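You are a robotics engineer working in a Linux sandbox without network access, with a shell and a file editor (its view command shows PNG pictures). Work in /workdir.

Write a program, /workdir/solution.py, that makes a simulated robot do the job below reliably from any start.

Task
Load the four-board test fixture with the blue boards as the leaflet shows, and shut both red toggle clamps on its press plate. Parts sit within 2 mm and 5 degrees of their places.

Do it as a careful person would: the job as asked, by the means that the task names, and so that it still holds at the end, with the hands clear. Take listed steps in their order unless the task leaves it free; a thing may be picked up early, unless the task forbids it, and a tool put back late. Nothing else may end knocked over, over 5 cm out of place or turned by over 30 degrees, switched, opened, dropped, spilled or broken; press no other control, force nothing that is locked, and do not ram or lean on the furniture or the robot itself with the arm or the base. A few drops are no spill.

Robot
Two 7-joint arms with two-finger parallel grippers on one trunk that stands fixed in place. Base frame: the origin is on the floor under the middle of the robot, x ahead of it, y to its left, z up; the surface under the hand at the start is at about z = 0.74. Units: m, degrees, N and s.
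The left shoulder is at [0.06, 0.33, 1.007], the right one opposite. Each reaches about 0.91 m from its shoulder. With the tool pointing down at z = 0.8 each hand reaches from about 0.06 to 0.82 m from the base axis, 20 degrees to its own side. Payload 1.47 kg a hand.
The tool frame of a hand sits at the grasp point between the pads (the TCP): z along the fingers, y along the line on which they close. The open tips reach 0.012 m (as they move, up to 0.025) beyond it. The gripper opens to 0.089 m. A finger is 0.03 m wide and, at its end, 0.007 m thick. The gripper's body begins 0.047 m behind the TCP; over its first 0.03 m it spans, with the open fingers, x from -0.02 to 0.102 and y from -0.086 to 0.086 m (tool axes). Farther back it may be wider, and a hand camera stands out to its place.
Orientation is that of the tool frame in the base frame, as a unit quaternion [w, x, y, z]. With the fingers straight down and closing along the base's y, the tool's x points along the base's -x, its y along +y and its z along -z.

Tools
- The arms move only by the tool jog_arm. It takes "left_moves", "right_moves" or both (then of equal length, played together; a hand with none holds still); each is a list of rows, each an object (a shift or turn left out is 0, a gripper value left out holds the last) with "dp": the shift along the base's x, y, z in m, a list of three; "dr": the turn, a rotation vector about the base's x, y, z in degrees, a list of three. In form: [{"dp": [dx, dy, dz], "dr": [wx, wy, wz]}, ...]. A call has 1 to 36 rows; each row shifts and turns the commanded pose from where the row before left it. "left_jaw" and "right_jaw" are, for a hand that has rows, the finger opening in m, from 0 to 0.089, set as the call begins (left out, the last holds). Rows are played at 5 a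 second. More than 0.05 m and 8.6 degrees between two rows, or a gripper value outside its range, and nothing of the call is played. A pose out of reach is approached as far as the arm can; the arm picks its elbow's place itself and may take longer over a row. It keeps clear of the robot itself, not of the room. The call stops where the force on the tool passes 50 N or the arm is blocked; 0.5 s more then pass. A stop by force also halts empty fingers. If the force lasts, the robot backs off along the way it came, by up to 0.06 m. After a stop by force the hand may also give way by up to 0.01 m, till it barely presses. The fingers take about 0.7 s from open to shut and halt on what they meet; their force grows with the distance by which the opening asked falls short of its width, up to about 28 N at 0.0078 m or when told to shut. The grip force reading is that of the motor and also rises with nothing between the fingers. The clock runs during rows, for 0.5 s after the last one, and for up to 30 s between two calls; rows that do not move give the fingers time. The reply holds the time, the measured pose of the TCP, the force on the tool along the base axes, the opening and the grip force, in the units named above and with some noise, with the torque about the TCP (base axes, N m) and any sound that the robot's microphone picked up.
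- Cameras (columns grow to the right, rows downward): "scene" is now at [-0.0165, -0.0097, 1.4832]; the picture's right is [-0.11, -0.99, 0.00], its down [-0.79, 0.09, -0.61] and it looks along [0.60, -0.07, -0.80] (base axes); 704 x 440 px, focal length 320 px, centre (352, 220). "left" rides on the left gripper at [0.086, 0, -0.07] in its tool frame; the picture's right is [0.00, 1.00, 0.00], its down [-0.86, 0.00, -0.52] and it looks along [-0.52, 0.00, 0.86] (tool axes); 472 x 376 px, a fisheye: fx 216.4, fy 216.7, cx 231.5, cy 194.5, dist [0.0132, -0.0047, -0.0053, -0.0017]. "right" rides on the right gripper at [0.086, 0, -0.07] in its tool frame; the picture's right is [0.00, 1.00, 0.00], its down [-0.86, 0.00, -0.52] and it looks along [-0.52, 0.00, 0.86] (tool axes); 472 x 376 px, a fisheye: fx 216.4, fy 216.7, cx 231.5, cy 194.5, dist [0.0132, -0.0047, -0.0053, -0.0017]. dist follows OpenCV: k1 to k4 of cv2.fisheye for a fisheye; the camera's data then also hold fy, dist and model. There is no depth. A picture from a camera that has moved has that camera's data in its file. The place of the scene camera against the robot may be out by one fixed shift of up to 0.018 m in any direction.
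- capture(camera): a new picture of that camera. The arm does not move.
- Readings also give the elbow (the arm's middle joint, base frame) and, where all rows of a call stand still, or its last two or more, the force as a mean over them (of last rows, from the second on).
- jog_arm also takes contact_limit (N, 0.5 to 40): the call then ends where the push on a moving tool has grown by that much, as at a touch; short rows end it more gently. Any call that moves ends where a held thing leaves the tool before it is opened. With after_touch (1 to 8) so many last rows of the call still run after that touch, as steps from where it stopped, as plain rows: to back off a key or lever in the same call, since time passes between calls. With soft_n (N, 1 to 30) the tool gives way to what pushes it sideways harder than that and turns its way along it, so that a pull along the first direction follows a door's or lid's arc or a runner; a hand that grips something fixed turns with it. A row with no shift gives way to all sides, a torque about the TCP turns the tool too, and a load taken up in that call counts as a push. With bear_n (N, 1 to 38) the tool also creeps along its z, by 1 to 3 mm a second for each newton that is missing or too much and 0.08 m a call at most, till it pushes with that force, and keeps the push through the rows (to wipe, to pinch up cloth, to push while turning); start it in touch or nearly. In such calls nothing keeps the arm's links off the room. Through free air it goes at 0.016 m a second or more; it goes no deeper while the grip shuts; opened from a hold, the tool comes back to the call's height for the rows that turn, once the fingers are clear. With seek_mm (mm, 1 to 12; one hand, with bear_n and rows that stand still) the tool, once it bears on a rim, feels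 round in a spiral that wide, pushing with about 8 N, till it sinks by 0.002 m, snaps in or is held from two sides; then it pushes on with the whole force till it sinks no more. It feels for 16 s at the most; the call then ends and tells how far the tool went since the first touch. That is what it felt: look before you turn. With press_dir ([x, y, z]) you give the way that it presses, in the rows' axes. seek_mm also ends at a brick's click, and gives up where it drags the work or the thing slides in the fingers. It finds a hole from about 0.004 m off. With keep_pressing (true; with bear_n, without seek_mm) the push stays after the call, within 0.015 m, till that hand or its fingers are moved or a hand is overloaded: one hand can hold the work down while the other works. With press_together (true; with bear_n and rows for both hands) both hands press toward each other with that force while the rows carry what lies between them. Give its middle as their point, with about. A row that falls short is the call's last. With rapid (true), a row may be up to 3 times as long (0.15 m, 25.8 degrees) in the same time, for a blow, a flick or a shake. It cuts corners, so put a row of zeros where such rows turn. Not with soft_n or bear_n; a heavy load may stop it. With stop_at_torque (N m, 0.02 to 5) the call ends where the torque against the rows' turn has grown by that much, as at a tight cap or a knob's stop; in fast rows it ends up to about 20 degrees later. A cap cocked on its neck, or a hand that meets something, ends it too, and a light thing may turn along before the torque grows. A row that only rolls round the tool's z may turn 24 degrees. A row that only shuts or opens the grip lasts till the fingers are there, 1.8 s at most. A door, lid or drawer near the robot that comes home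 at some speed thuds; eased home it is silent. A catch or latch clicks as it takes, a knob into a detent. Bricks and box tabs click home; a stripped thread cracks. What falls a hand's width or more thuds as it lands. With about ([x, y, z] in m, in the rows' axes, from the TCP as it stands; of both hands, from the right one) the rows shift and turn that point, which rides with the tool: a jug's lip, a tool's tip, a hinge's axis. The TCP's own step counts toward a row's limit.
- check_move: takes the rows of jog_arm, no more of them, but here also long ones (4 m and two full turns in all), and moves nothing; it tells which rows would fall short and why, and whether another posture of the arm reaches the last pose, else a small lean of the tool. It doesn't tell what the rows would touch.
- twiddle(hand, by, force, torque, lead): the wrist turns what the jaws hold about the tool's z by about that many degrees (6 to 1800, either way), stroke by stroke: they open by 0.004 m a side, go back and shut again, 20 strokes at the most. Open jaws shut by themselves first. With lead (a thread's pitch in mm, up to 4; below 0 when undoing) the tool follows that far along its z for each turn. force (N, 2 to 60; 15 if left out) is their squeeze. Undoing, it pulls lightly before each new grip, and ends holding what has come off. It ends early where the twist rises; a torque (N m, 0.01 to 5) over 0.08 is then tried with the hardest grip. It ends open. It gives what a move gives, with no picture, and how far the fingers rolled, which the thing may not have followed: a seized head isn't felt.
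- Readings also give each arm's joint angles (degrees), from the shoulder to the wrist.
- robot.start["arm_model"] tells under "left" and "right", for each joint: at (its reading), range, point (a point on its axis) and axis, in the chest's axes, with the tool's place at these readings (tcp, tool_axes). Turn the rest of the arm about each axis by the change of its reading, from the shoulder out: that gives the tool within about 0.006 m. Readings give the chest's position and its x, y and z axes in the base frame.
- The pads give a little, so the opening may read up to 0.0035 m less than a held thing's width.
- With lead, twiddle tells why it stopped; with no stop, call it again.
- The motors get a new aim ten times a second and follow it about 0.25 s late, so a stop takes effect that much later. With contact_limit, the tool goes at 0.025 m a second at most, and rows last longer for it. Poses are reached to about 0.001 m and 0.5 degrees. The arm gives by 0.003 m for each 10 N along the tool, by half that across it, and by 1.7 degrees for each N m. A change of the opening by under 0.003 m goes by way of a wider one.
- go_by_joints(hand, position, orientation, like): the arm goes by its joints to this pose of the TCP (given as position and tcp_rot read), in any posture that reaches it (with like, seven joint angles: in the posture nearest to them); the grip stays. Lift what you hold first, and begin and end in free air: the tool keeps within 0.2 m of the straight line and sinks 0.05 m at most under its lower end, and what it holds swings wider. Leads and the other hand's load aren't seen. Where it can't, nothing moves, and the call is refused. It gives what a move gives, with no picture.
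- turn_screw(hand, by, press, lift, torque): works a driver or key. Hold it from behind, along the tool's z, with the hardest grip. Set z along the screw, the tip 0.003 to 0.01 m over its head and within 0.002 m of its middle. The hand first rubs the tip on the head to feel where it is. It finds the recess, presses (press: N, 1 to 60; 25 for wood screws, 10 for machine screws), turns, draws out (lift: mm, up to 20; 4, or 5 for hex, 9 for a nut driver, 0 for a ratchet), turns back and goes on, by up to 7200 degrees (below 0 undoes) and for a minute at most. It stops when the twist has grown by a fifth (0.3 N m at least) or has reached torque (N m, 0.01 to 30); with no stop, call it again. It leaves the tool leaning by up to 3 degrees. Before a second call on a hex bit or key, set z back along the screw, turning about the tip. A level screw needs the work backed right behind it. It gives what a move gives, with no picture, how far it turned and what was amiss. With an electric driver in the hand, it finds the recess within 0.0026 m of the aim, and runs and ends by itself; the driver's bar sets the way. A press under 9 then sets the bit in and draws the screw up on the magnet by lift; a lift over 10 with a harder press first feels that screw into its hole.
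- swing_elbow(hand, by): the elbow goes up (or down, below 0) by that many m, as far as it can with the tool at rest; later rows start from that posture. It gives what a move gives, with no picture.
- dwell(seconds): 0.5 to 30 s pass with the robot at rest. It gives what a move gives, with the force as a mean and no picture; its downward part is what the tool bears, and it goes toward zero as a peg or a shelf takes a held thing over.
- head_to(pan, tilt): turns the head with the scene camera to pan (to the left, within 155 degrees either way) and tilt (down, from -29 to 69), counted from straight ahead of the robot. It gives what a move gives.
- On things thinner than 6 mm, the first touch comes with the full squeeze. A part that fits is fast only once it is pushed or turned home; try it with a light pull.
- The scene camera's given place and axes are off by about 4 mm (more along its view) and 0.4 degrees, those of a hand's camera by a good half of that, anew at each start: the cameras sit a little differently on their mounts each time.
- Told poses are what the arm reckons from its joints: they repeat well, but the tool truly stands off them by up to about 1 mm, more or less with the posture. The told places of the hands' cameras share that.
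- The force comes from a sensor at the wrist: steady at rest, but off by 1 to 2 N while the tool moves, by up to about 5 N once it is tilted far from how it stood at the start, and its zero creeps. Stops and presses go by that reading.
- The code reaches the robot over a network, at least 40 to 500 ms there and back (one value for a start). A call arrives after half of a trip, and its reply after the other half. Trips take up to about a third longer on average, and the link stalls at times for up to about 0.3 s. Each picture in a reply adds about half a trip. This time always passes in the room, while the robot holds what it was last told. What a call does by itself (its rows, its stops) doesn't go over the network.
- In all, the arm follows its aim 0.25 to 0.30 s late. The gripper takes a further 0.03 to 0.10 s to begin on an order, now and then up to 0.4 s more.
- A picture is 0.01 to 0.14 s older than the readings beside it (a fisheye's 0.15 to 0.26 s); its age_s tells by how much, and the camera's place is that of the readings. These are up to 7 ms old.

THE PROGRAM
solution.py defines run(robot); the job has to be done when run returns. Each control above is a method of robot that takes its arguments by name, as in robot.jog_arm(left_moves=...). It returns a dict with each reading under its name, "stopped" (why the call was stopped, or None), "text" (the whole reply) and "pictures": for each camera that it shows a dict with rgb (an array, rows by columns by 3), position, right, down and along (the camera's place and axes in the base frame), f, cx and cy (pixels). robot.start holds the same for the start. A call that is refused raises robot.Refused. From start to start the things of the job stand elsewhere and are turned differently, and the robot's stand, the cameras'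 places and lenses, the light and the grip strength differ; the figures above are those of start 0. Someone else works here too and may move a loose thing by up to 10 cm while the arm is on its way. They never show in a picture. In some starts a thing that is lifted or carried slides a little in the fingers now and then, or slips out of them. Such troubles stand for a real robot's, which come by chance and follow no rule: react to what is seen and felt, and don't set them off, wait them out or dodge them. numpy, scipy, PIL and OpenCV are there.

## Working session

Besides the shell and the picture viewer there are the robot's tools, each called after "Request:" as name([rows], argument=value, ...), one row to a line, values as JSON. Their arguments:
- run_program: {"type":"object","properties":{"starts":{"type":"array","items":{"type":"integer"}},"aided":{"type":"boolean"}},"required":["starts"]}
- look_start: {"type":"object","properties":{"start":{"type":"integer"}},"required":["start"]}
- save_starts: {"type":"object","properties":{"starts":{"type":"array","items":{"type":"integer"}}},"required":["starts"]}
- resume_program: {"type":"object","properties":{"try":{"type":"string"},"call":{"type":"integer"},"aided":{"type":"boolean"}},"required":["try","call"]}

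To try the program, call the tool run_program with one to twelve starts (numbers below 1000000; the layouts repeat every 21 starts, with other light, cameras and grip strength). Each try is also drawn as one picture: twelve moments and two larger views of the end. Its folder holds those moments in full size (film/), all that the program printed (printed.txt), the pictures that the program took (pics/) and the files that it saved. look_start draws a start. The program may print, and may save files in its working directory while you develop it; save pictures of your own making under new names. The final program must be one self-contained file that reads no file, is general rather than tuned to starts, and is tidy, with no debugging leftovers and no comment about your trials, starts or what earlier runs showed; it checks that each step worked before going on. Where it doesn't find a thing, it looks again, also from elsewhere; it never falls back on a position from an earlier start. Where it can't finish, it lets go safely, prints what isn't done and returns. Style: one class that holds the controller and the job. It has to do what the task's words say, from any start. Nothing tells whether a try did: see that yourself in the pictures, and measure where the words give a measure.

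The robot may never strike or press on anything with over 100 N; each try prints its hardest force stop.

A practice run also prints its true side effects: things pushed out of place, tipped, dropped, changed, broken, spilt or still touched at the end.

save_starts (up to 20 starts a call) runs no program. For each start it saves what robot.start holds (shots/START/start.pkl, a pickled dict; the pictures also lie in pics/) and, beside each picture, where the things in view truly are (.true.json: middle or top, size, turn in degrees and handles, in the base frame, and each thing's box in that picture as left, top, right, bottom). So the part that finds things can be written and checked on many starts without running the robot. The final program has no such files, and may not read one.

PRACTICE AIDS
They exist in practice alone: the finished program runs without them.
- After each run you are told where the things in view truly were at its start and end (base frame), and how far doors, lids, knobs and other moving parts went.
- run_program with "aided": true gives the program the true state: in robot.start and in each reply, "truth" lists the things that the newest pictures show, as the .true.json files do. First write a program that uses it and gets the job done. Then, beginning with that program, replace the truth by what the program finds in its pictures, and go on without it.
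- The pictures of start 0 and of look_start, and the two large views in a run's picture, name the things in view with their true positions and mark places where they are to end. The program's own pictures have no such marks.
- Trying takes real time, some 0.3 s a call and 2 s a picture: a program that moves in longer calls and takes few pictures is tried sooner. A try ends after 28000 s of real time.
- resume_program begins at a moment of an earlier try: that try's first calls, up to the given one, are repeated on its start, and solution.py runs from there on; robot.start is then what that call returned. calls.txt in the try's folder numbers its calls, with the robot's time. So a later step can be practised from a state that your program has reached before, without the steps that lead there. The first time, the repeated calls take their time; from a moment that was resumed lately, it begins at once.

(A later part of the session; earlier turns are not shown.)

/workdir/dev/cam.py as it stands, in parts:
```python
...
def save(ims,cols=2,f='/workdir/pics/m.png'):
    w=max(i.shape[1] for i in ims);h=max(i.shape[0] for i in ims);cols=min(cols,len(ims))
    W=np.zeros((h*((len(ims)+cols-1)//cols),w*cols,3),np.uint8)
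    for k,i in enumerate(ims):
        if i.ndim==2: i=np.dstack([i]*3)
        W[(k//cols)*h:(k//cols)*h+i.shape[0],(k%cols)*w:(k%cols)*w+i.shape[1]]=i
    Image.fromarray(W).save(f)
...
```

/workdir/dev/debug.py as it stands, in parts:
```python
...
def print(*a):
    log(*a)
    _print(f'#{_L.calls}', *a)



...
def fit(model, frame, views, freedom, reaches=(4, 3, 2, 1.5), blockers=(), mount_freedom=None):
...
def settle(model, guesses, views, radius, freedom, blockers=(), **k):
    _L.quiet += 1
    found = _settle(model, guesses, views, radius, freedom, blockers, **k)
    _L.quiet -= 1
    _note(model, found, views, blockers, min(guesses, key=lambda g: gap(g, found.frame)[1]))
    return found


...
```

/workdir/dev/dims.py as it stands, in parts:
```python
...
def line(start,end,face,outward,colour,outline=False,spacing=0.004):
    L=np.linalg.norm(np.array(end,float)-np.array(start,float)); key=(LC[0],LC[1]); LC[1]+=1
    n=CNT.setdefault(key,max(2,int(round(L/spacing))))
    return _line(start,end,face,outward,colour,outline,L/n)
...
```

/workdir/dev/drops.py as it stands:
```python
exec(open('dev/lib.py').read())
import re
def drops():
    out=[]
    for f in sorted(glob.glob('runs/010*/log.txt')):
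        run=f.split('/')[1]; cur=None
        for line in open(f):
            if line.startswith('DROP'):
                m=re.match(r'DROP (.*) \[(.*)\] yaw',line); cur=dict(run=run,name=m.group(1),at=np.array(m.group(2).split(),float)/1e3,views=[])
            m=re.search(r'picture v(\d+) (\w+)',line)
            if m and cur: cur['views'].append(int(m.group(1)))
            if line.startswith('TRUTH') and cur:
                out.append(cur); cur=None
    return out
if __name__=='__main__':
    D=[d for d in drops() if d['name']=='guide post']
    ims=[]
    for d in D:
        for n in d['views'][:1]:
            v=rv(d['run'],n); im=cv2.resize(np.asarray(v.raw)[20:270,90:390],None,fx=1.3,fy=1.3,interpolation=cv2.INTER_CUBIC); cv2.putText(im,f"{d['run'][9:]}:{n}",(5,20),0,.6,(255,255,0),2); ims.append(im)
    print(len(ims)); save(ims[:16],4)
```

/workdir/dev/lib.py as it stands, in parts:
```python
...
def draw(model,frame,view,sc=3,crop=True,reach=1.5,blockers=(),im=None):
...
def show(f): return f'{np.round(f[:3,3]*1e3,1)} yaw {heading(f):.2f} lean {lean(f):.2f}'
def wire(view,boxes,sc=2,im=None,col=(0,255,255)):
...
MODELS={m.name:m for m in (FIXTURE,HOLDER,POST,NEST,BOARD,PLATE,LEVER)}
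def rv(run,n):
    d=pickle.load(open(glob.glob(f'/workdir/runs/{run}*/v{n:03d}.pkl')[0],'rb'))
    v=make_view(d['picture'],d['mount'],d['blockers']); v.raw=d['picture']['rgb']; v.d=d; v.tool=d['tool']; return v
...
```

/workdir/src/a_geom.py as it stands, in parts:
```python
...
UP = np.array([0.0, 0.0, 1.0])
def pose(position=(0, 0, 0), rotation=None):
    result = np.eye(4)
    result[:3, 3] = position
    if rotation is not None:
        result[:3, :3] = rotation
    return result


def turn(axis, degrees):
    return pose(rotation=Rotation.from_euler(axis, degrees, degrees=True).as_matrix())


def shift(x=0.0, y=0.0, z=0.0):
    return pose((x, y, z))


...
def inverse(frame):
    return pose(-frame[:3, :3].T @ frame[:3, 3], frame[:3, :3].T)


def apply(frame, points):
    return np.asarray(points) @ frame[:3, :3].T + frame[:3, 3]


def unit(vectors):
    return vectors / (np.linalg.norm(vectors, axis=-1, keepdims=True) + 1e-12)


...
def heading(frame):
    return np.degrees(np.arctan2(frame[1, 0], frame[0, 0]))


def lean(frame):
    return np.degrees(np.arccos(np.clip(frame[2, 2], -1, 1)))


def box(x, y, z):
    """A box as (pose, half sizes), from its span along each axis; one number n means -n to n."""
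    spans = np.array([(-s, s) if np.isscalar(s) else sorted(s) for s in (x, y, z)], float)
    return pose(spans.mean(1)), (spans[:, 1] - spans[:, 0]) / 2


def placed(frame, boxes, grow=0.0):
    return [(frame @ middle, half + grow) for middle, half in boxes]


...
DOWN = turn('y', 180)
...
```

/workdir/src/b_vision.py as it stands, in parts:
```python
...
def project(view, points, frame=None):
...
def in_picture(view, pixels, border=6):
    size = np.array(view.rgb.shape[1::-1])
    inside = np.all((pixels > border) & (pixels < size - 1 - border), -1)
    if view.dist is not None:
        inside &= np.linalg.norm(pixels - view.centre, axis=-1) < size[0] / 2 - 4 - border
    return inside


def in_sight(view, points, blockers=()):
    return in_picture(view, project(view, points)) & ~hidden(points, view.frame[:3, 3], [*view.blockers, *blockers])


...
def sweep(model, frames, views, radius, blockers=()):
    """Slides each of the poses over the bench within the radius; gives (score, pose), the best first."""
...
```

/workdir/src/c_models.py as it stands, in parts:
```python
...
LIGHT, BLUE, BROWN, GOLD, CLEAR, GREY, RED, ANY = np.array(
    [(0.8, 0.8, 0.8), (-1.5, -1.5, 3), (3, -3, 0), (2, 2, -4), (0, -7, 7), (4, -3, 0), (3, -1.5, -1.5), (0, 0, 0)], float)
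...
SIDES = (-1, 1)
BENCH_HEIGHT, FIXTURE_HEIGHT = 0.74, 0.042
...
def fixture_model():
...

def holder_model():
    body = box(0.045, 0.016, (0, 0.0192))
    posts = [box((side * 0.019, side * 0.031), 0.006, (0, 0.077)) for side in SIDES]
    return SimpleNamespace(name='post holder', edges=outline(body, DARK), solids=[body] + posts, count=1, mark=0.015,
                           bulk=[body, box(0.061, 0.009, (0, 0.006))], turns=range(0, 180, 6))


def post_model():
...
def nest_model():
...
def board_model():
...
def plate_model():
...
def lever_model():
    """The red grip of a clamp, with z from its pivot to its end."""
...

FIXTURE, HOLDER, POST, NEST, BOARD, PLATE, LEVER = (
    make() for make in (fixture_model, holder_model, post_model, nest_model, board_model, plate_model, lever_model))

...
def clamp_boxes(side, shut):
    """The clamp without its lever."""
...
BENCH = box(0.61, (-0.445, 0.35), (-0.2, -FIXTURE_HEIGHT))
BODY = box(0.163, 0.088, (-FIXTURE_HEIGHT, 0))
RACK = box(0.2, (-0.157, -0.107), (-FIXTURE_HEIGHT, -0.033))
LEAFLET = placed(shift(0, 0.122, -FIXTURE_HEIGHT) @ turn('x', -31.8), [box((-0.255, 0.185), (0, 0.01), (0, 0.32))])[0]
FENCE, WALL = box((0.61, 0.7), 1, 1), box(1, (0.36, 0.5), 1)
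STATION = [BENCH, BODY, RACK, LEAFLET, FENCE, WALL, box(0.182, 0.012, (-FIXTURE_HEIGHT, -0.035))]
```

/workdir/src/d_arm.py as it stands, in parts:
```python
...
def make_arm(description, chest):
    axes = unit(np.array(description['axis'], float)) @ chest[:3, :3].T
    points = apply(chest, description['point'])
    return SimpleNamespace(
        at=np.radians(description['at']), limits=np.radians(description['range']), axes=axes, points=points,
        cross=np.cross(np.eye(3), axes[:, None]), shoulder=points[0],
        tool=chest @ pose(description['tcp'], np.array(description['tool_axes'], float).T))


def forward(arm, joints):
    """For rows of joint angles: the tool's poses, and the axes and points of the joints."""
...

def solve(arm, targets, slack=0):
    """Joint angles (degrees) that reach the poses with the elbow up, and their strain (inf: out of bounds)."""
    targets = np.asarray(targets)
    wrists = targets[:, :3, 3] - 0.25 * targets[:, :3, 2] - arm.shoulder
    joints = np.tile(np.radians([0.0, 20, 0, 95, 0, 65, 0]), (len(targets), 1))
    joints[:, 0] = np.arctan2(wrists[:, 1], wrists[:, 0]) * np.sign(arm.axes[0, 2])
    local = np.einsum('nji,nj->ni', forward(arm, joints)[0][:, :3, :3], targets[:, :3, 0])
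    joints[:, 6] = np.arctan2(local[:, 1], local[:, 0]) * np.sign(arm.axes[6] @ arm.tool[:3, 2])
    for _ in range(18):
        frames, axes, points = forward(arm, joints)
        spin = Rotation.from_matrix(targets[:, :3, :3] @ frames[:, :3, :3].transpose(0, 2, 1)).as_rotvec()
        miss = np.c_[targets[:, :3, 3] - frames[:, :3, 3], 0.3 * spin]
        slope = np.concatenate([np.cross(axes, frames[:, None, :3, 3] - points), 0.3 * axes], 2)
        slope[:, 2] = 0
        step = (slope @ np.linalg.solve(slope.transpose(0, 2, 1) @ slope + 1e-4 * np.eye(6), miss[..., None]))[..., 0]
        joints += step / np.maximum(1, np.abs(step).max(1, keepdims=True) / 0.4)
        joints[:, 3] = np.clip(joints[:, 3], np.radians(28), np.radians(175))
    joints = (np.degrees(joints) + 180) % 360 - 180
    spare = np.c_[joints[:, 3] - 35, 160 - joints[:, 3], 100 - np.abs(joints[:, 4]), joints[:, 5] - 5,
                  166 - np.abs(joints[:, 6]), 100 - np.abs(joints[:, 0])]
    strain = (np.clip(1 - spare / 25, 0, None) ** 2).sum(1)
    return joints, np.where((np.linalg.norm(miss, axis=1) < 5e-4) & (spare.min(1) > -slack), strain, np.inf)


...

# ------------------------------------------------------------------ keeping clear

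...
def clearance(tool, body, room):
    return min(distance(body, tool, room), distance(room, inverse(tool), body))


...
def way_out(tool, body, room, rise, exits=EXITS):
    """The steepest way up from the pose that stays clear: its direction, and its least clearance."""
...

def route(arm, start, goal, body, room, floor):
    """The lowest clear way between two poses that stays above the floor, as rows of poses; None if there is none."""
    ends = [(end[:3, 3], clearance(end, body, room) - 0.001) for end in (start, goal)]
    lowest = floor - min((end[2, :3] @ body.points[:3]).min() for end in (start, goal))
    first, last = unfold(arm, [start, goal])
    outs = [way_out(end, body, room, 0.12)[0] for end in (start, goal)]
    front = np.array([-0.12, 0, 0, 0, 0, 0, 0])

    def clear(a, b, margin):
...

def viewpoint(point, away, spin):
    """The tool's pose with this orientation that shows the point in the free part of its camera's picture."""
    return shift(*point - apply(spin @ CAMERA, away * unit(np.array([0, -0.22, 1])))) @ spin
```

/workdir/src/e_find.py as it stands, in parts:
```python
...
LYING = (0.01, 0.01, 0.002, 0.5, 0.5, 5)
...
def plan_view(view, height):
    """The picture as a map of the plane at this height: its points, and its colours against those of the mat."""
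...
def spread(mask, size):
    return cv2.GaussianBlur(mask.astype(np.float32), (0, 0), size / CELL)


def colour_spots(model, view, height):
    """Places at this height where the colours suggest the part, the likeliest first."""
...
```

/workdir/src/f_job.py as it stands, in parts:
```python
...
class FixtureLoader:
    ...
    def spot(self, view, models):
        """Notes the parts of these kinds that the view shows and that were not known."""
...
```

```bash
cd /workdir && cp -r src src_v1 && python - <<'E'
import re
p='src/d_arm.py'; s=open(p).read()
a=s.index('def solve(arm'); b=s.index('# ------------------------------------------------------------------ keeping clear')
s=s[:a]+'''def nudge(arm, joints, targets, free=np.ones(7)):
    """The least step of the free joints (radians) toward the poses, and how far off the tool was before it."""
    frames, axes, points = forward(arm, joints)
    spin = Rotation.from_matrix(targets[:, :3, :3] @ frames[:, :3, :3].transpose(0, 2, 1)).as_rotvec()
    miss = np.c_[targets[:, :3, 3] - frames[:, :3, 3], 0.3 * spin]
    slope = np.concatenate([np.cross(axes, frames[:, None, :3, 3] - points), 0.3 * axes], 2) * free[:, None]
    step = (slope @ np.linalg.solve(slope.transpose(0, 2, 1) @ slope + 1e-4 * np.eye(6), miss[..., None]))[..., 0]
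    return step / np.maximum(1, np.abs(step).max(1, keepdims=True) / 0.4), np.linalg.norm(miss, axis=1)


def leeway(arm, joints):
    """How far the joints stay within their comfortable bounds (degrees), and elbow and wrist off the fence (mm)."""
    fence = 1000 * (forward(arm, np.radians(joints))[2][:, 3:5, 1] - arm.fence - (0.135, 0.115))
    return np.c_[joints[:, 3] - 35, 160 - joints[:, 3], 100 - np.abs(joints[:, 4]), joints[:, 5] - 5,
                 166 - np.abs(joints[:, 6]), 100 - np.abs(joints[:, 0]), fence]


def solve(arm, targets, slack=0):
    """Joint angles (degrees) that reach the poses with the elbow up, and their strain (inf: out of bounds)."""
    targets = np.asarray(targets)
    wrists = targets[:, :3, 3] - 0.25 * targets[:, :3, 2] - arm.shoulder
    joints = np.tile(np.radians([0.0, 20, 0, 95, 0, 65, 0]), (len(targets), 1))
    joints[:, 0] = np.arctan2(wrists[:, 1], wrists[:, 0]) * np.sign(arm.axes[0, 2])
    local = np.einsum('nji,nj->ni', forward(arm, joints)[0][:, :3, :3], targets[:, :3, 0])
    joints[:, 6] = np.arctan2(local[:, 1], local[:, 0]) * np.sign(arm.axes[6] @ arm.tool[:3, 2])
    for _ in range(18):
        step, miss = nudge(arm, joints, targets, np.arange(7) != 2)
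        joints += step
        joints[:, 3] = np.clip(joints[:, 3], np.radians(28), np.radians(175))
    joints = (np.degrees(joints) + 180) % 360 - 180
    spare = leeway(arm, joints)
    strain = (np.clip(1 - spare / 25, 0, None) ** 2).sum(1)
    return joints, np.where((miss < 5e-4) & (spare.min(1) > -slack), strain, np.inf)


def follow(arm, joints, tools):
    """The joint angles (degrees) through which the robot, moving them as little as it can, takes the tool."""
    joints, result = np.radians([joints]), []
    for tool in tools:
        for _ in range(3):
            joints = joints + nudge(arm, joints, tool[None])[0]
        result.append(np.degrees(joints[0]))
    return np.array(result)


def unfold(arm, tools, level):
    """Tool poses, turned by level, as rows of position, tilt (a rotation vector) and roll the way the wrist can go."""
    frames = np.array(tools) @ level
    axes = np.cross(-UP, frames[:, :3, 2])
    tilts = unit(axes) * np.arctan2(np.linalg.norm(axes, axis=1), -frames[:, 2, 2])[:, None]
    rest = DOWN[:3, :3] @ Rotation.from_rotvec(-tilts).as_matrix() @ frames[:, :3, :3]
    rolls = np.arctan2(rest[:, 1, 0], rest[:, 0, 0])
    wrist = np.radians(solve(arm, tools)[0][:, 6]) * np.sign(arm.axes[6] @ arm.tool[:3, 2])
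    rolls += 2 * np.pi * np.round((wrist - wrist[0] - rolls + rolls[0]) / (2 * np.pi))
    return np.c_[frames[:, :3, 3], tilts, rolls]


def stretch(first, last, level, step, degrees):
    """Evenly spaced tool poses from after the first unfolded pose to the last."""
    change = last - first
    angle = np.degrees(np.linalg.norm(change[3:6]) + abs(change[6]))
    count = int(np.ceil(max(np.linalg.norm(change[:3]) / step, angle / degrees, 1e-6)))
    states = first + np.outer(np.arange(1, count + 1) / count, change)
    frames = np.tile(np.eye(4), (count, 1, 1))
    frames[:, :3, 3] = states[:, :3]
    frames[:, :3, :3] = (Rotation.from_rotvec(states[:, 3:6]).as_matrix() @ DOWN[:3, :3]
                         @ Rotation.from_rotvec(states[:, 6:] * UP).as_matrix())
    return list(frames @ level.T)


'''+s[b:]
s=s.replace("cross=np.cross(np.eye(3), axes[:, None]), shoulder=points[0],","cross=np.cross(np.eye(3), axes[:, None]), shoulder=points[0], fence=-1.0,")
a=s.index('def route('); b=s.index('def viewpoint')
s=s[:a]+'''def route(arm, start, goal, body, room, floor, in_hand=None, pace=0.035, detour=None):
    """The lowest clear way between two poses that stays above the floor, as rows of poses; None if there is none.

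    A held thing that is level at both ends stays level. The detour is a shift to begin with, if that is possible.
    """
    level = np.eye(4)
    if in_hand is not None and max(lean(start @ in_hand), lean(goal @ in_hand)) < 20:
        level = pose(rotation=in_hand[:3, :3]) @ DOWN
    ends = [(end[:3, 3], clearance(end, body, room) - 0.001) for end in (start, goal)]
    lowest = floor - min((end[2, :3] @ body.points[:3]).min() for end in (start, goal))
    first, last = unfold(arm, [start, goal], level)
    outs = [way_out(end, body, room, 0.12)[0] for end in (start, goal)]
    front = np.array([-0.12, 0, 0, 0, 0, 0, 0])

    def clear(a, b, margin):
        return all(clearance(tool, body, room) > min(
            margin, *(spare + max(0, np.linalg.norm(tool[:2, 3] - at[:2]) - 0.03) / 10 for at, spare in ends))
            for tool in stretch(a, b, level, 0.012, 7))

    def ways():
        near = (np.abs(last - first) < (0.05, 0.05, 1, 0.5, 0.5, 1, 0.7)).all()
        if near or (detour is None and min(first[2], last[2]) > lowest):
            yield first, last
        for height in lowest + np.array([0, 0.015, 0.03, 0.05, 0.07, 0.1, 0.13, 0.17, 0.22]):
            a, b = (end + np.r_[out * max(height - end[2], 0), 0, 0, 0, 0] for end, out in zip((first, last), outs))
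            if detour is not None:
                yield first, a, a + np.r_[detour, 0, 0, 0, 0], b, last
                yield first, a, np.r_[a[:3] + detour, b[3:]], b, last
            for middle in ([], [np.r_[a[:3], b[3:]]], [b + front], [a + front], [a + front, b + front]):
                yield first, a, *middle, b, last

    for margin, way in ((margin, way) for margin in (0.012, 0.006, 0.003) for way in ways()):
        legs = [(a, b) for a, b in zip(way, way[1:]) if np.abs(b - a).max() > 1e-4]
        if all(clear(a, b, margin) for a, b in legs):
            rows = [tool for a, b in legs for tool in stretch(a, b, level, pace, 8) + stretch(b, b, level, 1, 1)] + [goal]
            joints, strain = solve(arm, rows, slack=8)
            if np.isfinite(strain).all() and np.abs(np.diff(joints, axis=0)).max(initial=0) < 45:
                return rows
    return None


'''+s[b:]
open(p,'w').write(s)

p='src/c_models.py'; s=open(p).read()
s=s.replace('''def holder_model():''','''def leaflet_model():
    slope = turn('x', -30)
    face, rise = -slope[:3, 1], slope[:3, 2]
    corners = [np.array([side * 0.21, 0, 0.005]) for side in SIDES]
    edges = [line(*corners, face, -rise, LIGHT, False, 0.01)]
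    edges += [line(corner, corner + 0.17 * rise, face, (side, 0, 0), LIGHT, False, 0.005)
              for side, corner in zip(SIDES, corners)]
    return SimpleNamespace(name='leaflet', edges=np.vstack(edges), solids=[],
                           bulk=placed(shift(z=0.005) @ slope, [box(0.213, (-0.002, 0.1), (-0.006, 0.31))]))


def holder_model():''')
s=s.replace('''FIXTURE, HOLDER, POST, NEST, BOARD, PLATE, LEVER = (
    make() for make in (fixture_model, holder_model, post_model, nest_model, board_model, plate_model, lever_model))''',
'''FIXTURE, LEAFLET, HOLDER, LEVER = fixture_model(), leaflet_model(), holder_model(), lever_model()
PARTS = POST, NEST, BOARD, PLATE = post_model(), nest_model(), board_model(), plate_model()''')
s=re.sub(r"LEAFLET = placed\(shift.*\n","",s)
s=s.replace("STATION = [BENCH, BODY, RACK, LEAFLET, FENCE","STATION = [BENCH, BODY, RACK, FENCE")
open(p,'w').write(s)
E
cat > dev/t6.py <<'E'
exec(open('dev/lib.py').read())
ims=[]
for run in sorted(glob.glob('runs/010*'))+sorted(glob.glob('runs/009*')):
    r=run.split('/')[1]; V=[rv(r,n) for n in range(1,9)]; fx=V[-1].d['fixture']; mounts={v.d['camera']:v.d['mount'] for v in [rv(r,n) for n in range(1,22) if glob.glob(f'{run}/v{n:03d}.pkl')]}
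    hv=[v for v in V[1:7] if v.d['camera']!='scene']
    for v in hv: v.frame=v.told@mounts[v.d['camera']]
    bl=placed(fx,[box(0.158,0.083,(-.042,-.002))]+clamp_boxes(1,0)+clamp_boxes(-1,0))
    G=[fx@shift(x,0.125,-0.042)@turn('z',a) for x in (-0.16,-0.08,0,0.08) for a in range(-10,11,2)]
    out=r
    for vs in (hv[:3],hv):
        f=settle(LEAFLET,G,vs,0.042,LYING,bl); out+=f' | {f.quality:.2f} {f.count} {show(inverse(fx)@f.frame)}'
    print(out)
    if r in('010_start7','010_start11','010_start15','009_start6','010_start9','009_start5'): ims.append(wire(hv[0],placed(f.frame,LEAFLET.bulk)+placed(fx,[BODY,RACK]),1.3)[:400])
save(ims,3)
E
python dev/t6.py
```

```text
010_start10 | 0.97 187 [ -5.8 120.9 -41.9] yaw 4.27 lean 0.14 | 0.70 269 [ -4.7 121.6 -43.2] yaw 4.21 lean 0.17
010_start11 | 0.92 169 [-47.3 106.6 -42. ] yaw 3.85 lean 0.10 | 0.85 293 [-48.2 106.8 -41.8] yaw 3.64 lean 0.18
010_start12 | 1.00 187 [-53.1 131.6 -41.9] yaw -0.17 lean 0.22 | 0.97 367 [-52.7 131.5 -42.8] yaw -0.18 lean 0.27
010_start13 | 1.00 197 [-30.  126.  -41.8] yaw -0.13 lean 0.20 | 0.77 293 [-28.9 124.8 -40.9] yaw 0.48 lean 0.53
010_start14 | 0.91 150 [-18.1 114.4 -41.5] yaw -4.01 lean 0.09 | 0.90 309 [-17.6 114.9 -41.7] yaw -4.01 lean 0.01
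010_start15 | 0.96 224 [-129.9  120.7  -41.6] yaw 2.09 lean 0.14 | 0.90 417 [-129.1  121.7  -42.5] yaw 2.17 lean 0.19
010_start16 | 0.96 185 [ -9.5 114.6 -42. ] yaw 2.29 lean 0.09 | 0.83 312 [ -8.  115.5 -42.9] yaw 2.22 lean 0.17
010_start7 | 0.92 164 [ 17.5 113.1 -42.1] yaw -5.32 lean 0.14 | 0.71 265 [ 17.2 112.7 -40.7] yaw -5.02 lean 0.22
010_start8 | 0.92 181 [ -8.2 128.3 -41.3] yaw 0.69 lean 0.02 | 0.86 338 [ -7.1 128.8 -42.2] yaw 0.65 lean 0.22
010_start9 | 0.68 124 [ -3.9 115.5 -42.4] yaw 4.36 lean 0.44 | 0.71 288 [ -3.9 114.  -41.5] yaw 4.41 lean 0.18
009_start1 | 1.00 199 [-21.9 122.6 -41.8] yaw 2.32 lean 0.17 | 1.00 389 [-21.8 122.6 -41.7] yaw 2.40 lean 0.27
009_start2 | 0.99 189 [-10.3 129.2 -42.3] yaw 2.02 lean 0.15 | 0.84 324 [-10.1 130.4 -42.9] yaw 1.54 lean 0.12
009_start3 | 1.00 211 [-75.5 126.6 -41.7] yaw -0.33 lean 0.23 | 1.00 427 [-75.5 126.3 -41.7] yaw -0.12 lean 0.16
009_start4 | 1.00 163 [-23.5 113.4 -41.9] yaw -0.84 lean 0.11 | 0.95 349 [-22.6 113.5 -41.6] yaw -0.86 lean 0.18
009_start5 | 0.99 197 [-32.5 129.7 -41.7] yaw -0.03 lean 0.16 | 0.73 293 [-32.8 128.  -42.3] yaw 0.18 lean 0.06
009_start6 | 0.58 101 [-24.5 140.5 -42.1] yaw 0.10 lean 0.15 | 0.57 222 [-19.6 137.3 -41.9] yaw 0.16 lean 0.15
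```

View /workdir/pics/m.png

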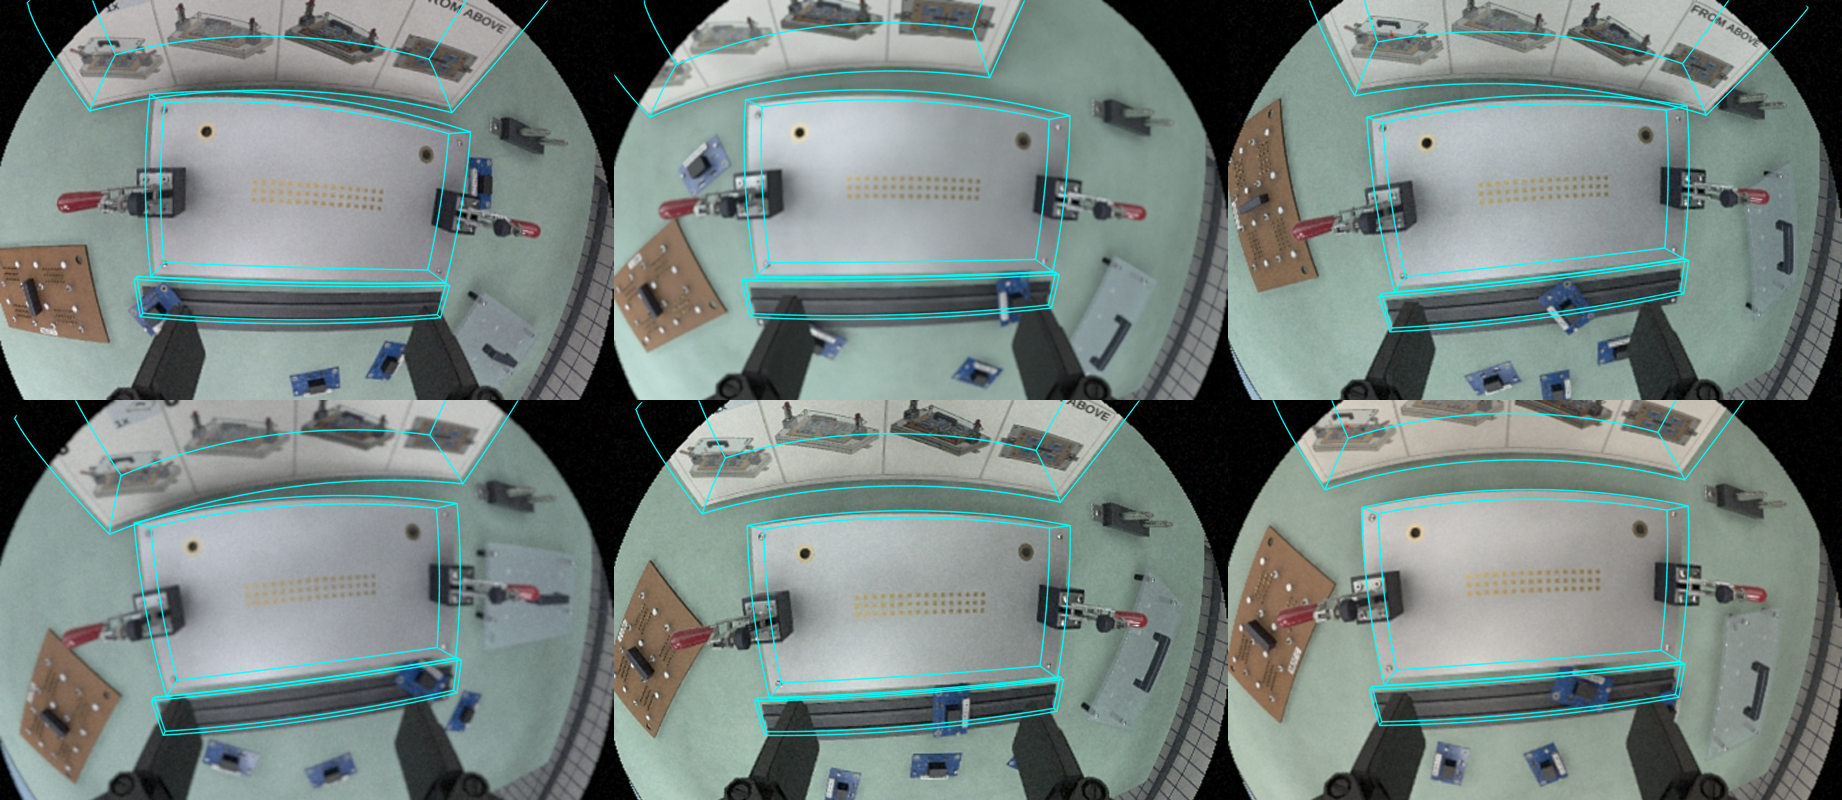

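```bash
cd /workdir && cat > dev/t7.py <<'E'
exec(open('dev/drops.py').read().split("if __name__")[0])
TILTS=[shift()]+[turn('z',a)@turn('x',t)@turn('z',-a) for t,n in ((20,6),(42,12)) for a in range(0,360,360//n)]
def tumbled(model,view,spot,blockers,step,tries,reaches):
    eye=view.frame[:3,3]; G=[]
    for h in (0.005,0.03,0.055):
        p=eye+(spot-eye)*(BENCH_HEIGHT+h+model.mark-eye[2])/(spot[2]-eye[2])
        G+=[shift(*p)@t@turn('z',a)@shift(z=-model.mark) for t in TILTS for a in range(0,360,step)]
    S=sweep(model,G,[view],0.016,blockers)
    F=[fit(model,f,[view],(0.015,0.015,0.015,12,12,8),reaches,blockers) for _,f in S[:tries]]
    k=int(np.argmax([f.quality for f in F]))
    return F[k],k
name=sys.argv[1]; model=MODELS[name]; ims=[]
CEN={'board':0.009,'press plate':0.032,'probe nest':0.0125}[name]
for d in [d for d in drops() if d['name']==name]:
    v=rv(d['run'],d['views'][0]); T=[t for t in v.d['truth'] if name.split()[-1] in t['name']]
    fx=v.d['fixture']; bl=placed(fx,[box(0.158,0.083,(-.042,-.002))]+clamp_boxes(1,0)+clamp_boxes(-1,0))
    t=min(T,key=lambda t:np.linalg.norm(np.array(t['centre'][:2])-d['at'][:2]))
    if name=='board' and t['tilt']<10: continue
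    sp=colour_spots(model,v,t['centre'][2]-CEN+model.mark)
    if not len(sp): print(d['run'],t['centre'],t['tilt'],'no spot'); continue
    e=np.linalg.norm(sp[:,:2]-t['centre'][:2],axis=1); s=sp[e.argmin()]
    t0=time.time(); f,k=tumbled(model,v,s,bl,int(sys.argv[2]),12,(8,6,4,3,3,2,2,1.5))
    print(d['run'],d['views'][0],t['centre'],t['yaw'],t['tilt'],f'spot#{e.argmin()} {e.min()*1e3:.0f}mm | q{f.quality:.2f} n{f.count} k{k} err',((apply(f.frame,(0,0,CEN))-t['centre'])*1e3).round(0),f'yaw {heading(f.frame):.0f} lean {lean(f.frame):.0f} {time.time()-t0:.0f}s',flush=True)
    im=draw(model,f.frame,v,3 if name=='board' else 2,25,blockers=bl); ims.append(cv2.resize(im,(300,300)) if name=='board' else cv2.resize(im,(500,400)))
save(ims,5 if name=='board' else 3)
E
python dev/t7.py board 15
```

```text
010_start11 25 [0.532, 0.104, 0.761] -90.0 42 spot#4 23mm | q0.68 n119 k4 err [-1. -2.  3.] yaw -91 lean 43 7s
010_start11 29 [0.602, -0.001, 0.805] -90.0 26 spot#1 17mm | q0.91 n157 k4 err [ 0. -1. -0.] yaw -90 lean 25 5s
010_start12 21 [0.571, -0.05, 0.8] -90.0 26 spot#0 97mm | q0.90 n175 k6 err [-73.  86. -42.] yaw -106 lean 2 7s
010_start12 23 [0.632, 0.05, 0.805] -93.0 12 spot#1 19mm | q0.85 n164 k1 err [ 1. -0.  1.] yaw -93 lean 12 5s
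010_start12 27 [0.514, 0.058, 0.757] 30.0 11 spot#3 21mm | q0.87 n168 k11 err [1. 0. 2.] yaw 30 lean 12 7s
010_start13 22 [0.526, 0.0, 0.754] -89.0 14 spot#3 19mm | q0.90 n162 k3 err [ 1. -0.  1.] yaw -89 lean 17 7s
010_start13 29 [0.514, -0.169, 0.758] -34.0 14 spot#1 29mm | q0.82 n160 k10 err [-1.  2. -0.] yaw -34 lean 11 9s
010_start14 34 [0.574, -0.071, 0.754] 90.0 14 spot#2 21mm | q0.75 n145 k8 err [-1.  1.  4.] yaw 89 lean 10 10s
010_start7 26 [0.512, -0.099, 0.757] -13.0 13 spot#2 24mm | q0.88 n171 k0 err [-1.  0.  2.] yaw -13 lean 14 9s
010_start7 29 [0.471, -0.061, 0.757] -139.0 12 spot#4 21mm | q0.80 n156 k0 err [-1.  0. -1.] yaw -139 lean 10 9s
010_start8 23 [0.577, -0.002, 0.751] -86.0 167 spot#0 0mm | q0.48 n94 k2 err [ 2. -2. 14.] yaw 93 lean 7 9s
010_start8 25 [0.572, -0.174, 0.755] -106.0 12 spot#1 14mm | q0.89 n161 k3 err [-1. -1. -1.] yaw -106 lean 14 10s
010_start8 27 [0.686, -0.082, 0.808] -71.0 18 spot#1 18mm | q0.88 n171 k0 err [ 1. -0.  0.] yaw -71 lean 18 6s
010_start8 29 [0.698, -0.019, 0.807] -90.0 20 spot#1 41mm | q0.37 n22 k4 err [ 37. -61. -31.] yaw -46 lean 42 6s
```

View /workdir/pics/m.png

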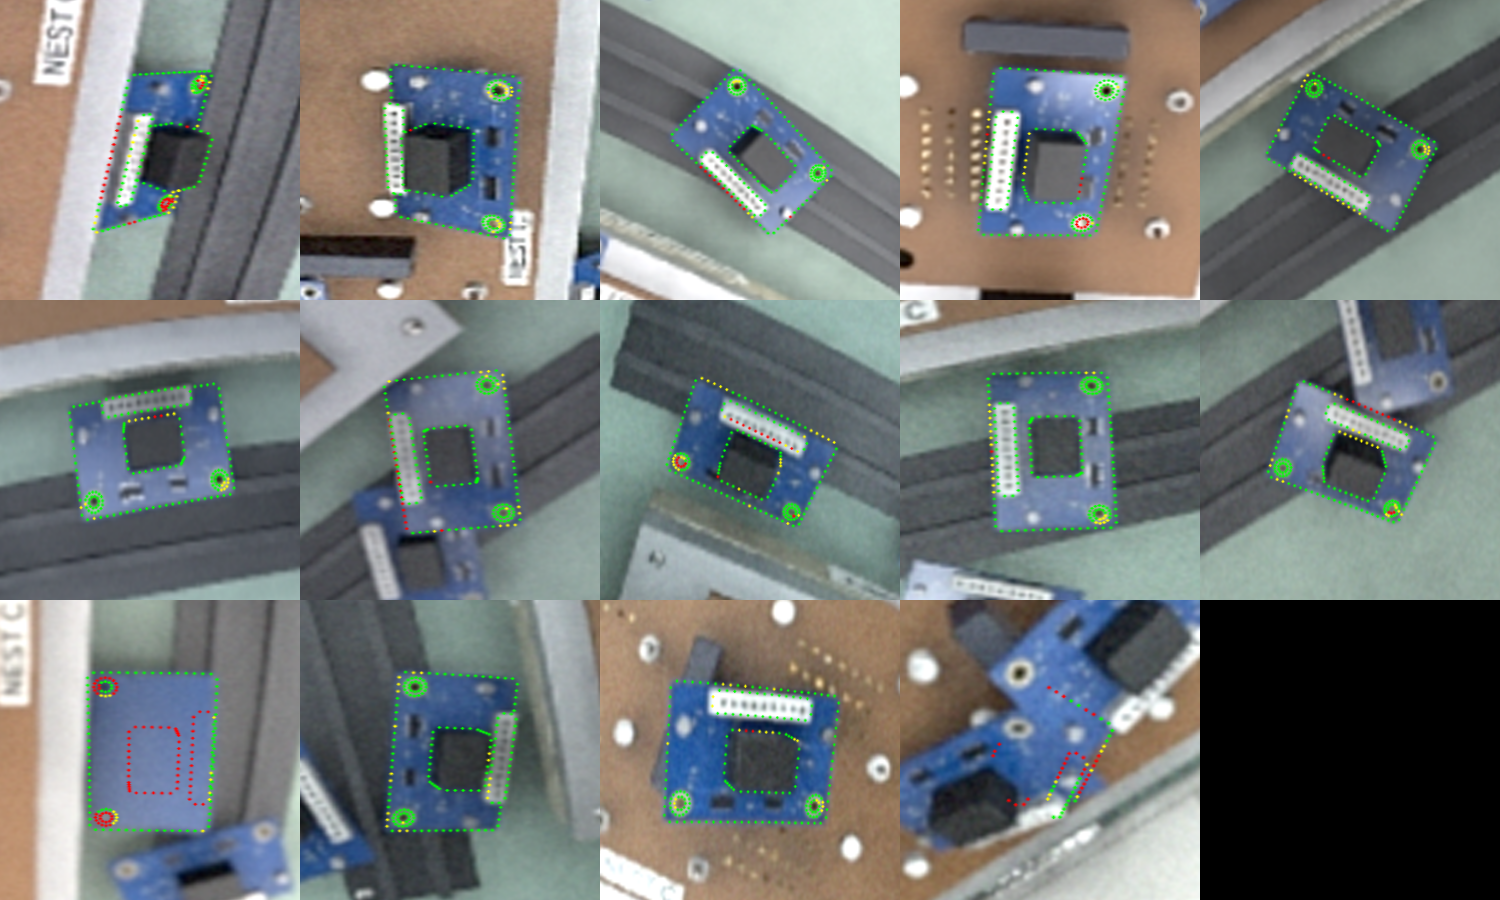

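```bash
cd /workdir && sed -i 's/\[view\],0.016,blockers/[view],0.024,blockers/; s/^save(ims,5 if/v=rv("010_start12",21); ims.append(cv2.resize(np.asarray(v.raw),(500,400))) if name!="board" else 0\nsave(ims,5 if/' dev/t7.py && python dev/t7.py "press plate" 12
```

```text
010_start11 31 [0.543, 0.039, 0.806] -93.0 40 spot#0 23mm | q0.70 n204 k0 err [ 0. -0. -1.] yaw -93 lean 40 20s
010_start12 29 [0.502, -0.094, 0.797] -105.0 15 spot#0 21mm | q0.84 n268 k0 err [ 0. -0. -1.] yaw -105 lean 14 20s
010_start13 31 [0.58, -0.05, 0.813] -91.0 13 spot#0 22mm | q0.30 n94 k9 err [-2.  5. 13.] yaw -91 lean 6 18s
010_start14 36 [0.542, 0.044, 0.78] -87.0 7 spot#1 125mm | q0.29 n42 k3 err [125.  33.  -5.] yaw 99 lean 10 19s
010_start7 31 [0.545, -0.055, 0.803] -81.0 31 spot#0 26mm | q0.68 n200 k0 err [-0. -1. -2.] yaw -80 lean 31 21s
010_start8 32 [0.469, -0.074, 0.774] -82.0 1 spot#2 15mm | q0.74 n223 k0 err [-0.  0. -1.] yaw -82 lean 1 27s
```

View /workdir/pics/m.png

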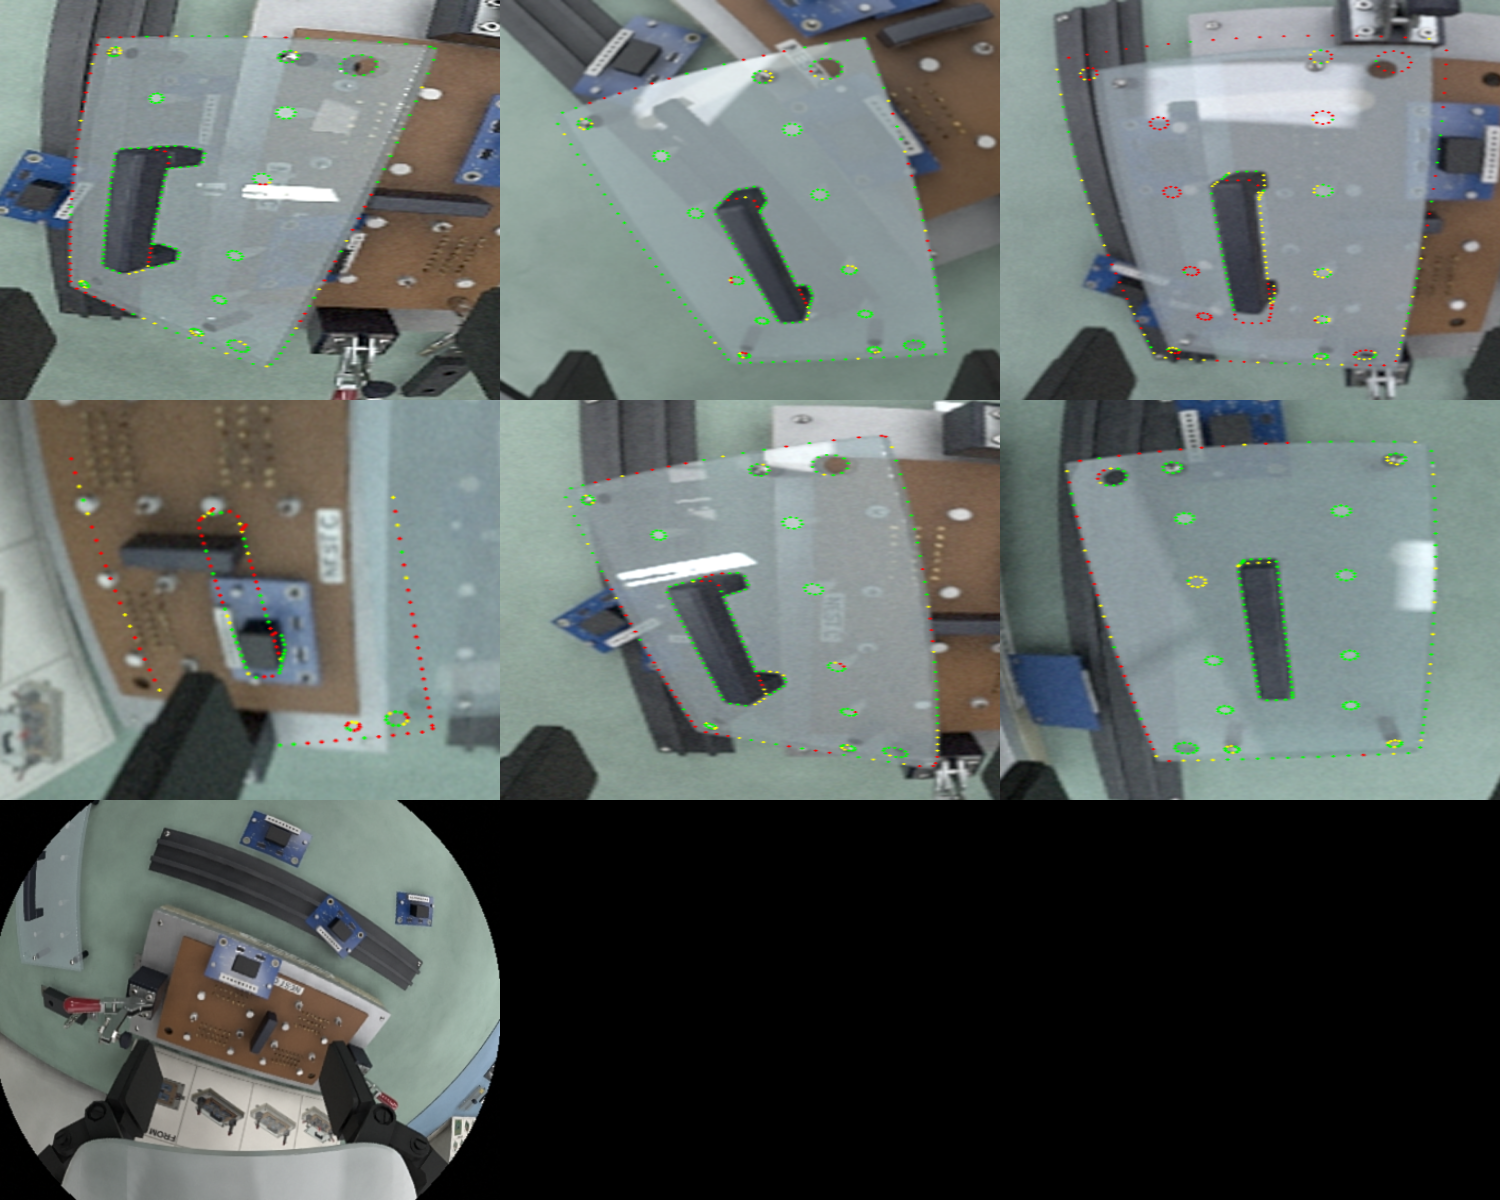

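```bash
cd /workdir && cat > dev/t8.py <<'E'
exec(open('dev/lib.py').read())
def score(name,colours,k):
    red, green, blue = np.moveaxis(colours / (colours.mean(2, keepdims=True) + 0.1), 2, 0); lum=colours.mean(2)
    dark = spread(lum < 0.6, 0.012)
    if name=='board':
        if k==0:
            mask = (blue - green > 0.3) & (blue - red > 0.3); return spread(mask, 0.016) - spread(mask, 0.05)
        a,b=((0.2,0.1),(0.2,0.15),(0.22,0.08),(0.2,0.1),(0.2,0.1))[k-1]
        mask=(blue-green>a)&(blue-red>b)
        if k>=4: mask=cv2.morphologyEx(mask.astype(np.uint8),cv2.MORPH_CLOSE,np.ones((9,9) if k==4 else (11,11),np.uint8))
        return spread(mask, 0.016) - spread(mask, 0.05)
    if name=='press plate':
        pale = (blue - green > 0.07) & (blue - red > -0.01) & (blue - green < 0.3) & (lum > 0.7)
        if k==0: return 3 * dark * spread(pale, 0.04)
        if k==1: pale = (blue - green > 0.07) & (blue - red > -0.08) & (blue - green < 0.3) & (lum > 0.7); return 3*dark*spread(pale,0.04)
        if k==2: pale = (blue - green > 0.04) & (blue - red > -0.08) & (blue - green < 0.3) & (lum > 0.7); return 3*dark*spread(pale,0.03)
        if k==3: pale = (blue - green > 0.04) & (blue - red > -0.08) & (blue - green < 0.3) & (lum > 0.7); return 3*spread(lum<0.7,0.014)*(spread(pale,0.035)-0.15)
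        if k==4: pale = (blue - green > 0.04) & (blue - red > -0.04) & (blue - green < 0.3) & (lum > 0.7); return 3*spread(lum<0.7,0.014)*(spread(pale,0.035))
        if k==5: return 3*spread(lum<0.7,0.014)*(spread(pale,0.035))
for name,cen in (('board',.009),('press plate',.032)):
    model=MODELS[name]; R=[[] for k in range(6)]; F=[0]*6; nv=0
    for f in sorted(glob.glob('runs/010*/v*.pkl')):
        v=rv(f.split('/')[1],int(f[-7:-4])); d=v.d
        if d['fixture'] is None or d['held'] or not d['truth'] or (d['camera']!='scene' and v.frame[2,3]<0.93): continue
        T=[t for t in d['truth'] if name.split()[-1] in t['name']]; P=np.array([np.array(t['centre'])+(0,0,model.mark-cen) for t in T]).reshape(-1,3)
        bl=placed(d['fixture'],[box(0.158,0.083,(-.042,-.002))])
        P=P[in_sight(v,P,bl)&(np.linalg.norm(P-v.frame[:3,3],axis=1)<(.42 if d['camera']!='scene' else 2))&in_picture(v,project(v,P),30)] if len(P) else P
        if not len(P): continue
        nv+=1; pts,col=plan_view(v,P[:,2].mean())
        for k in range(6):
            sc=score(name,col,k); pk=(sc==ndimage.maximum_filter(sc,15))&(sc>0.1); sp=pts[pk][np.argsort(-sc[pk])]
            sp=sp[in_sight(v,sp)] if len(sp) else sp
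            loc=apply(inverse(d['fixture']),sp) if len(sp) else sp; sp=sp[(loc[:,1]<0.13)&(np.abs(loc[:,0])<.58)] if len(sp) else sp
            F[k]+=len(sp)
            for p in P:
                e=v.frame[:3,3]; q=e+(p-e)*(P[:,2].mean()-e[2])/(p[2]-e[2])
                R[k].append(np.linalg.norm(sp-q,axis=1).min() if len(sp) else 1)
    for k in range(6):
        r=np.array(R[k]); print(name,k,len(r),'views',nv,'<12',(r<.012).mean().round(2),'<24',(r<.024).mean().round(2),'<35',(r<.035).mean().round(2),'spots/view',round(F[k]/nv,1))
E
python dev/t8.py
```

```text
board 0 359 views 138 <12 0.13 <24 0.74 <35 0.89 spots/view 3.6
board 1 359 views 138 <12 0.13 <24 0.82 <35 0.94 spots/view 4.2
board 2 359 views 138 <12 0.13 <24 0.82 <35 0.94 spots/view 4.1
board 3 359 views 138 <12 0.12 <24 0.81 <35 0.94 spots/view 3.9
board 4 359 views 138 <12 0.54 <24 0.87 <35 0.93 spots/view 4.5
board 5 359 views 138 <12 0.59 <24 0.89 <35 0.94 spots/view 4.5
press plate 0 58 views 58 <12 0.03 <24 0.43 <35 0.72 spots/view 6.0
press plate 1 58 views 58 <12 0.03 <24 0.43 <35 0.72 spots/view 10.6
press plate 2 58 views 58 <12 0.05 <24 0.55 <35 0.95 spots/view 13.9
press plate 3 58 views 58 <12 0.09 <24 0.6 <35 0.93 spots/view 9.6
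press plate 4 58 views 58 <12 0.1 <24 0.69 <35 0.95 spots/view 9.3
press plate 5 58 views 58 <12 0.09 <24 0.43 <35 0.78 spots/view 5.1
```

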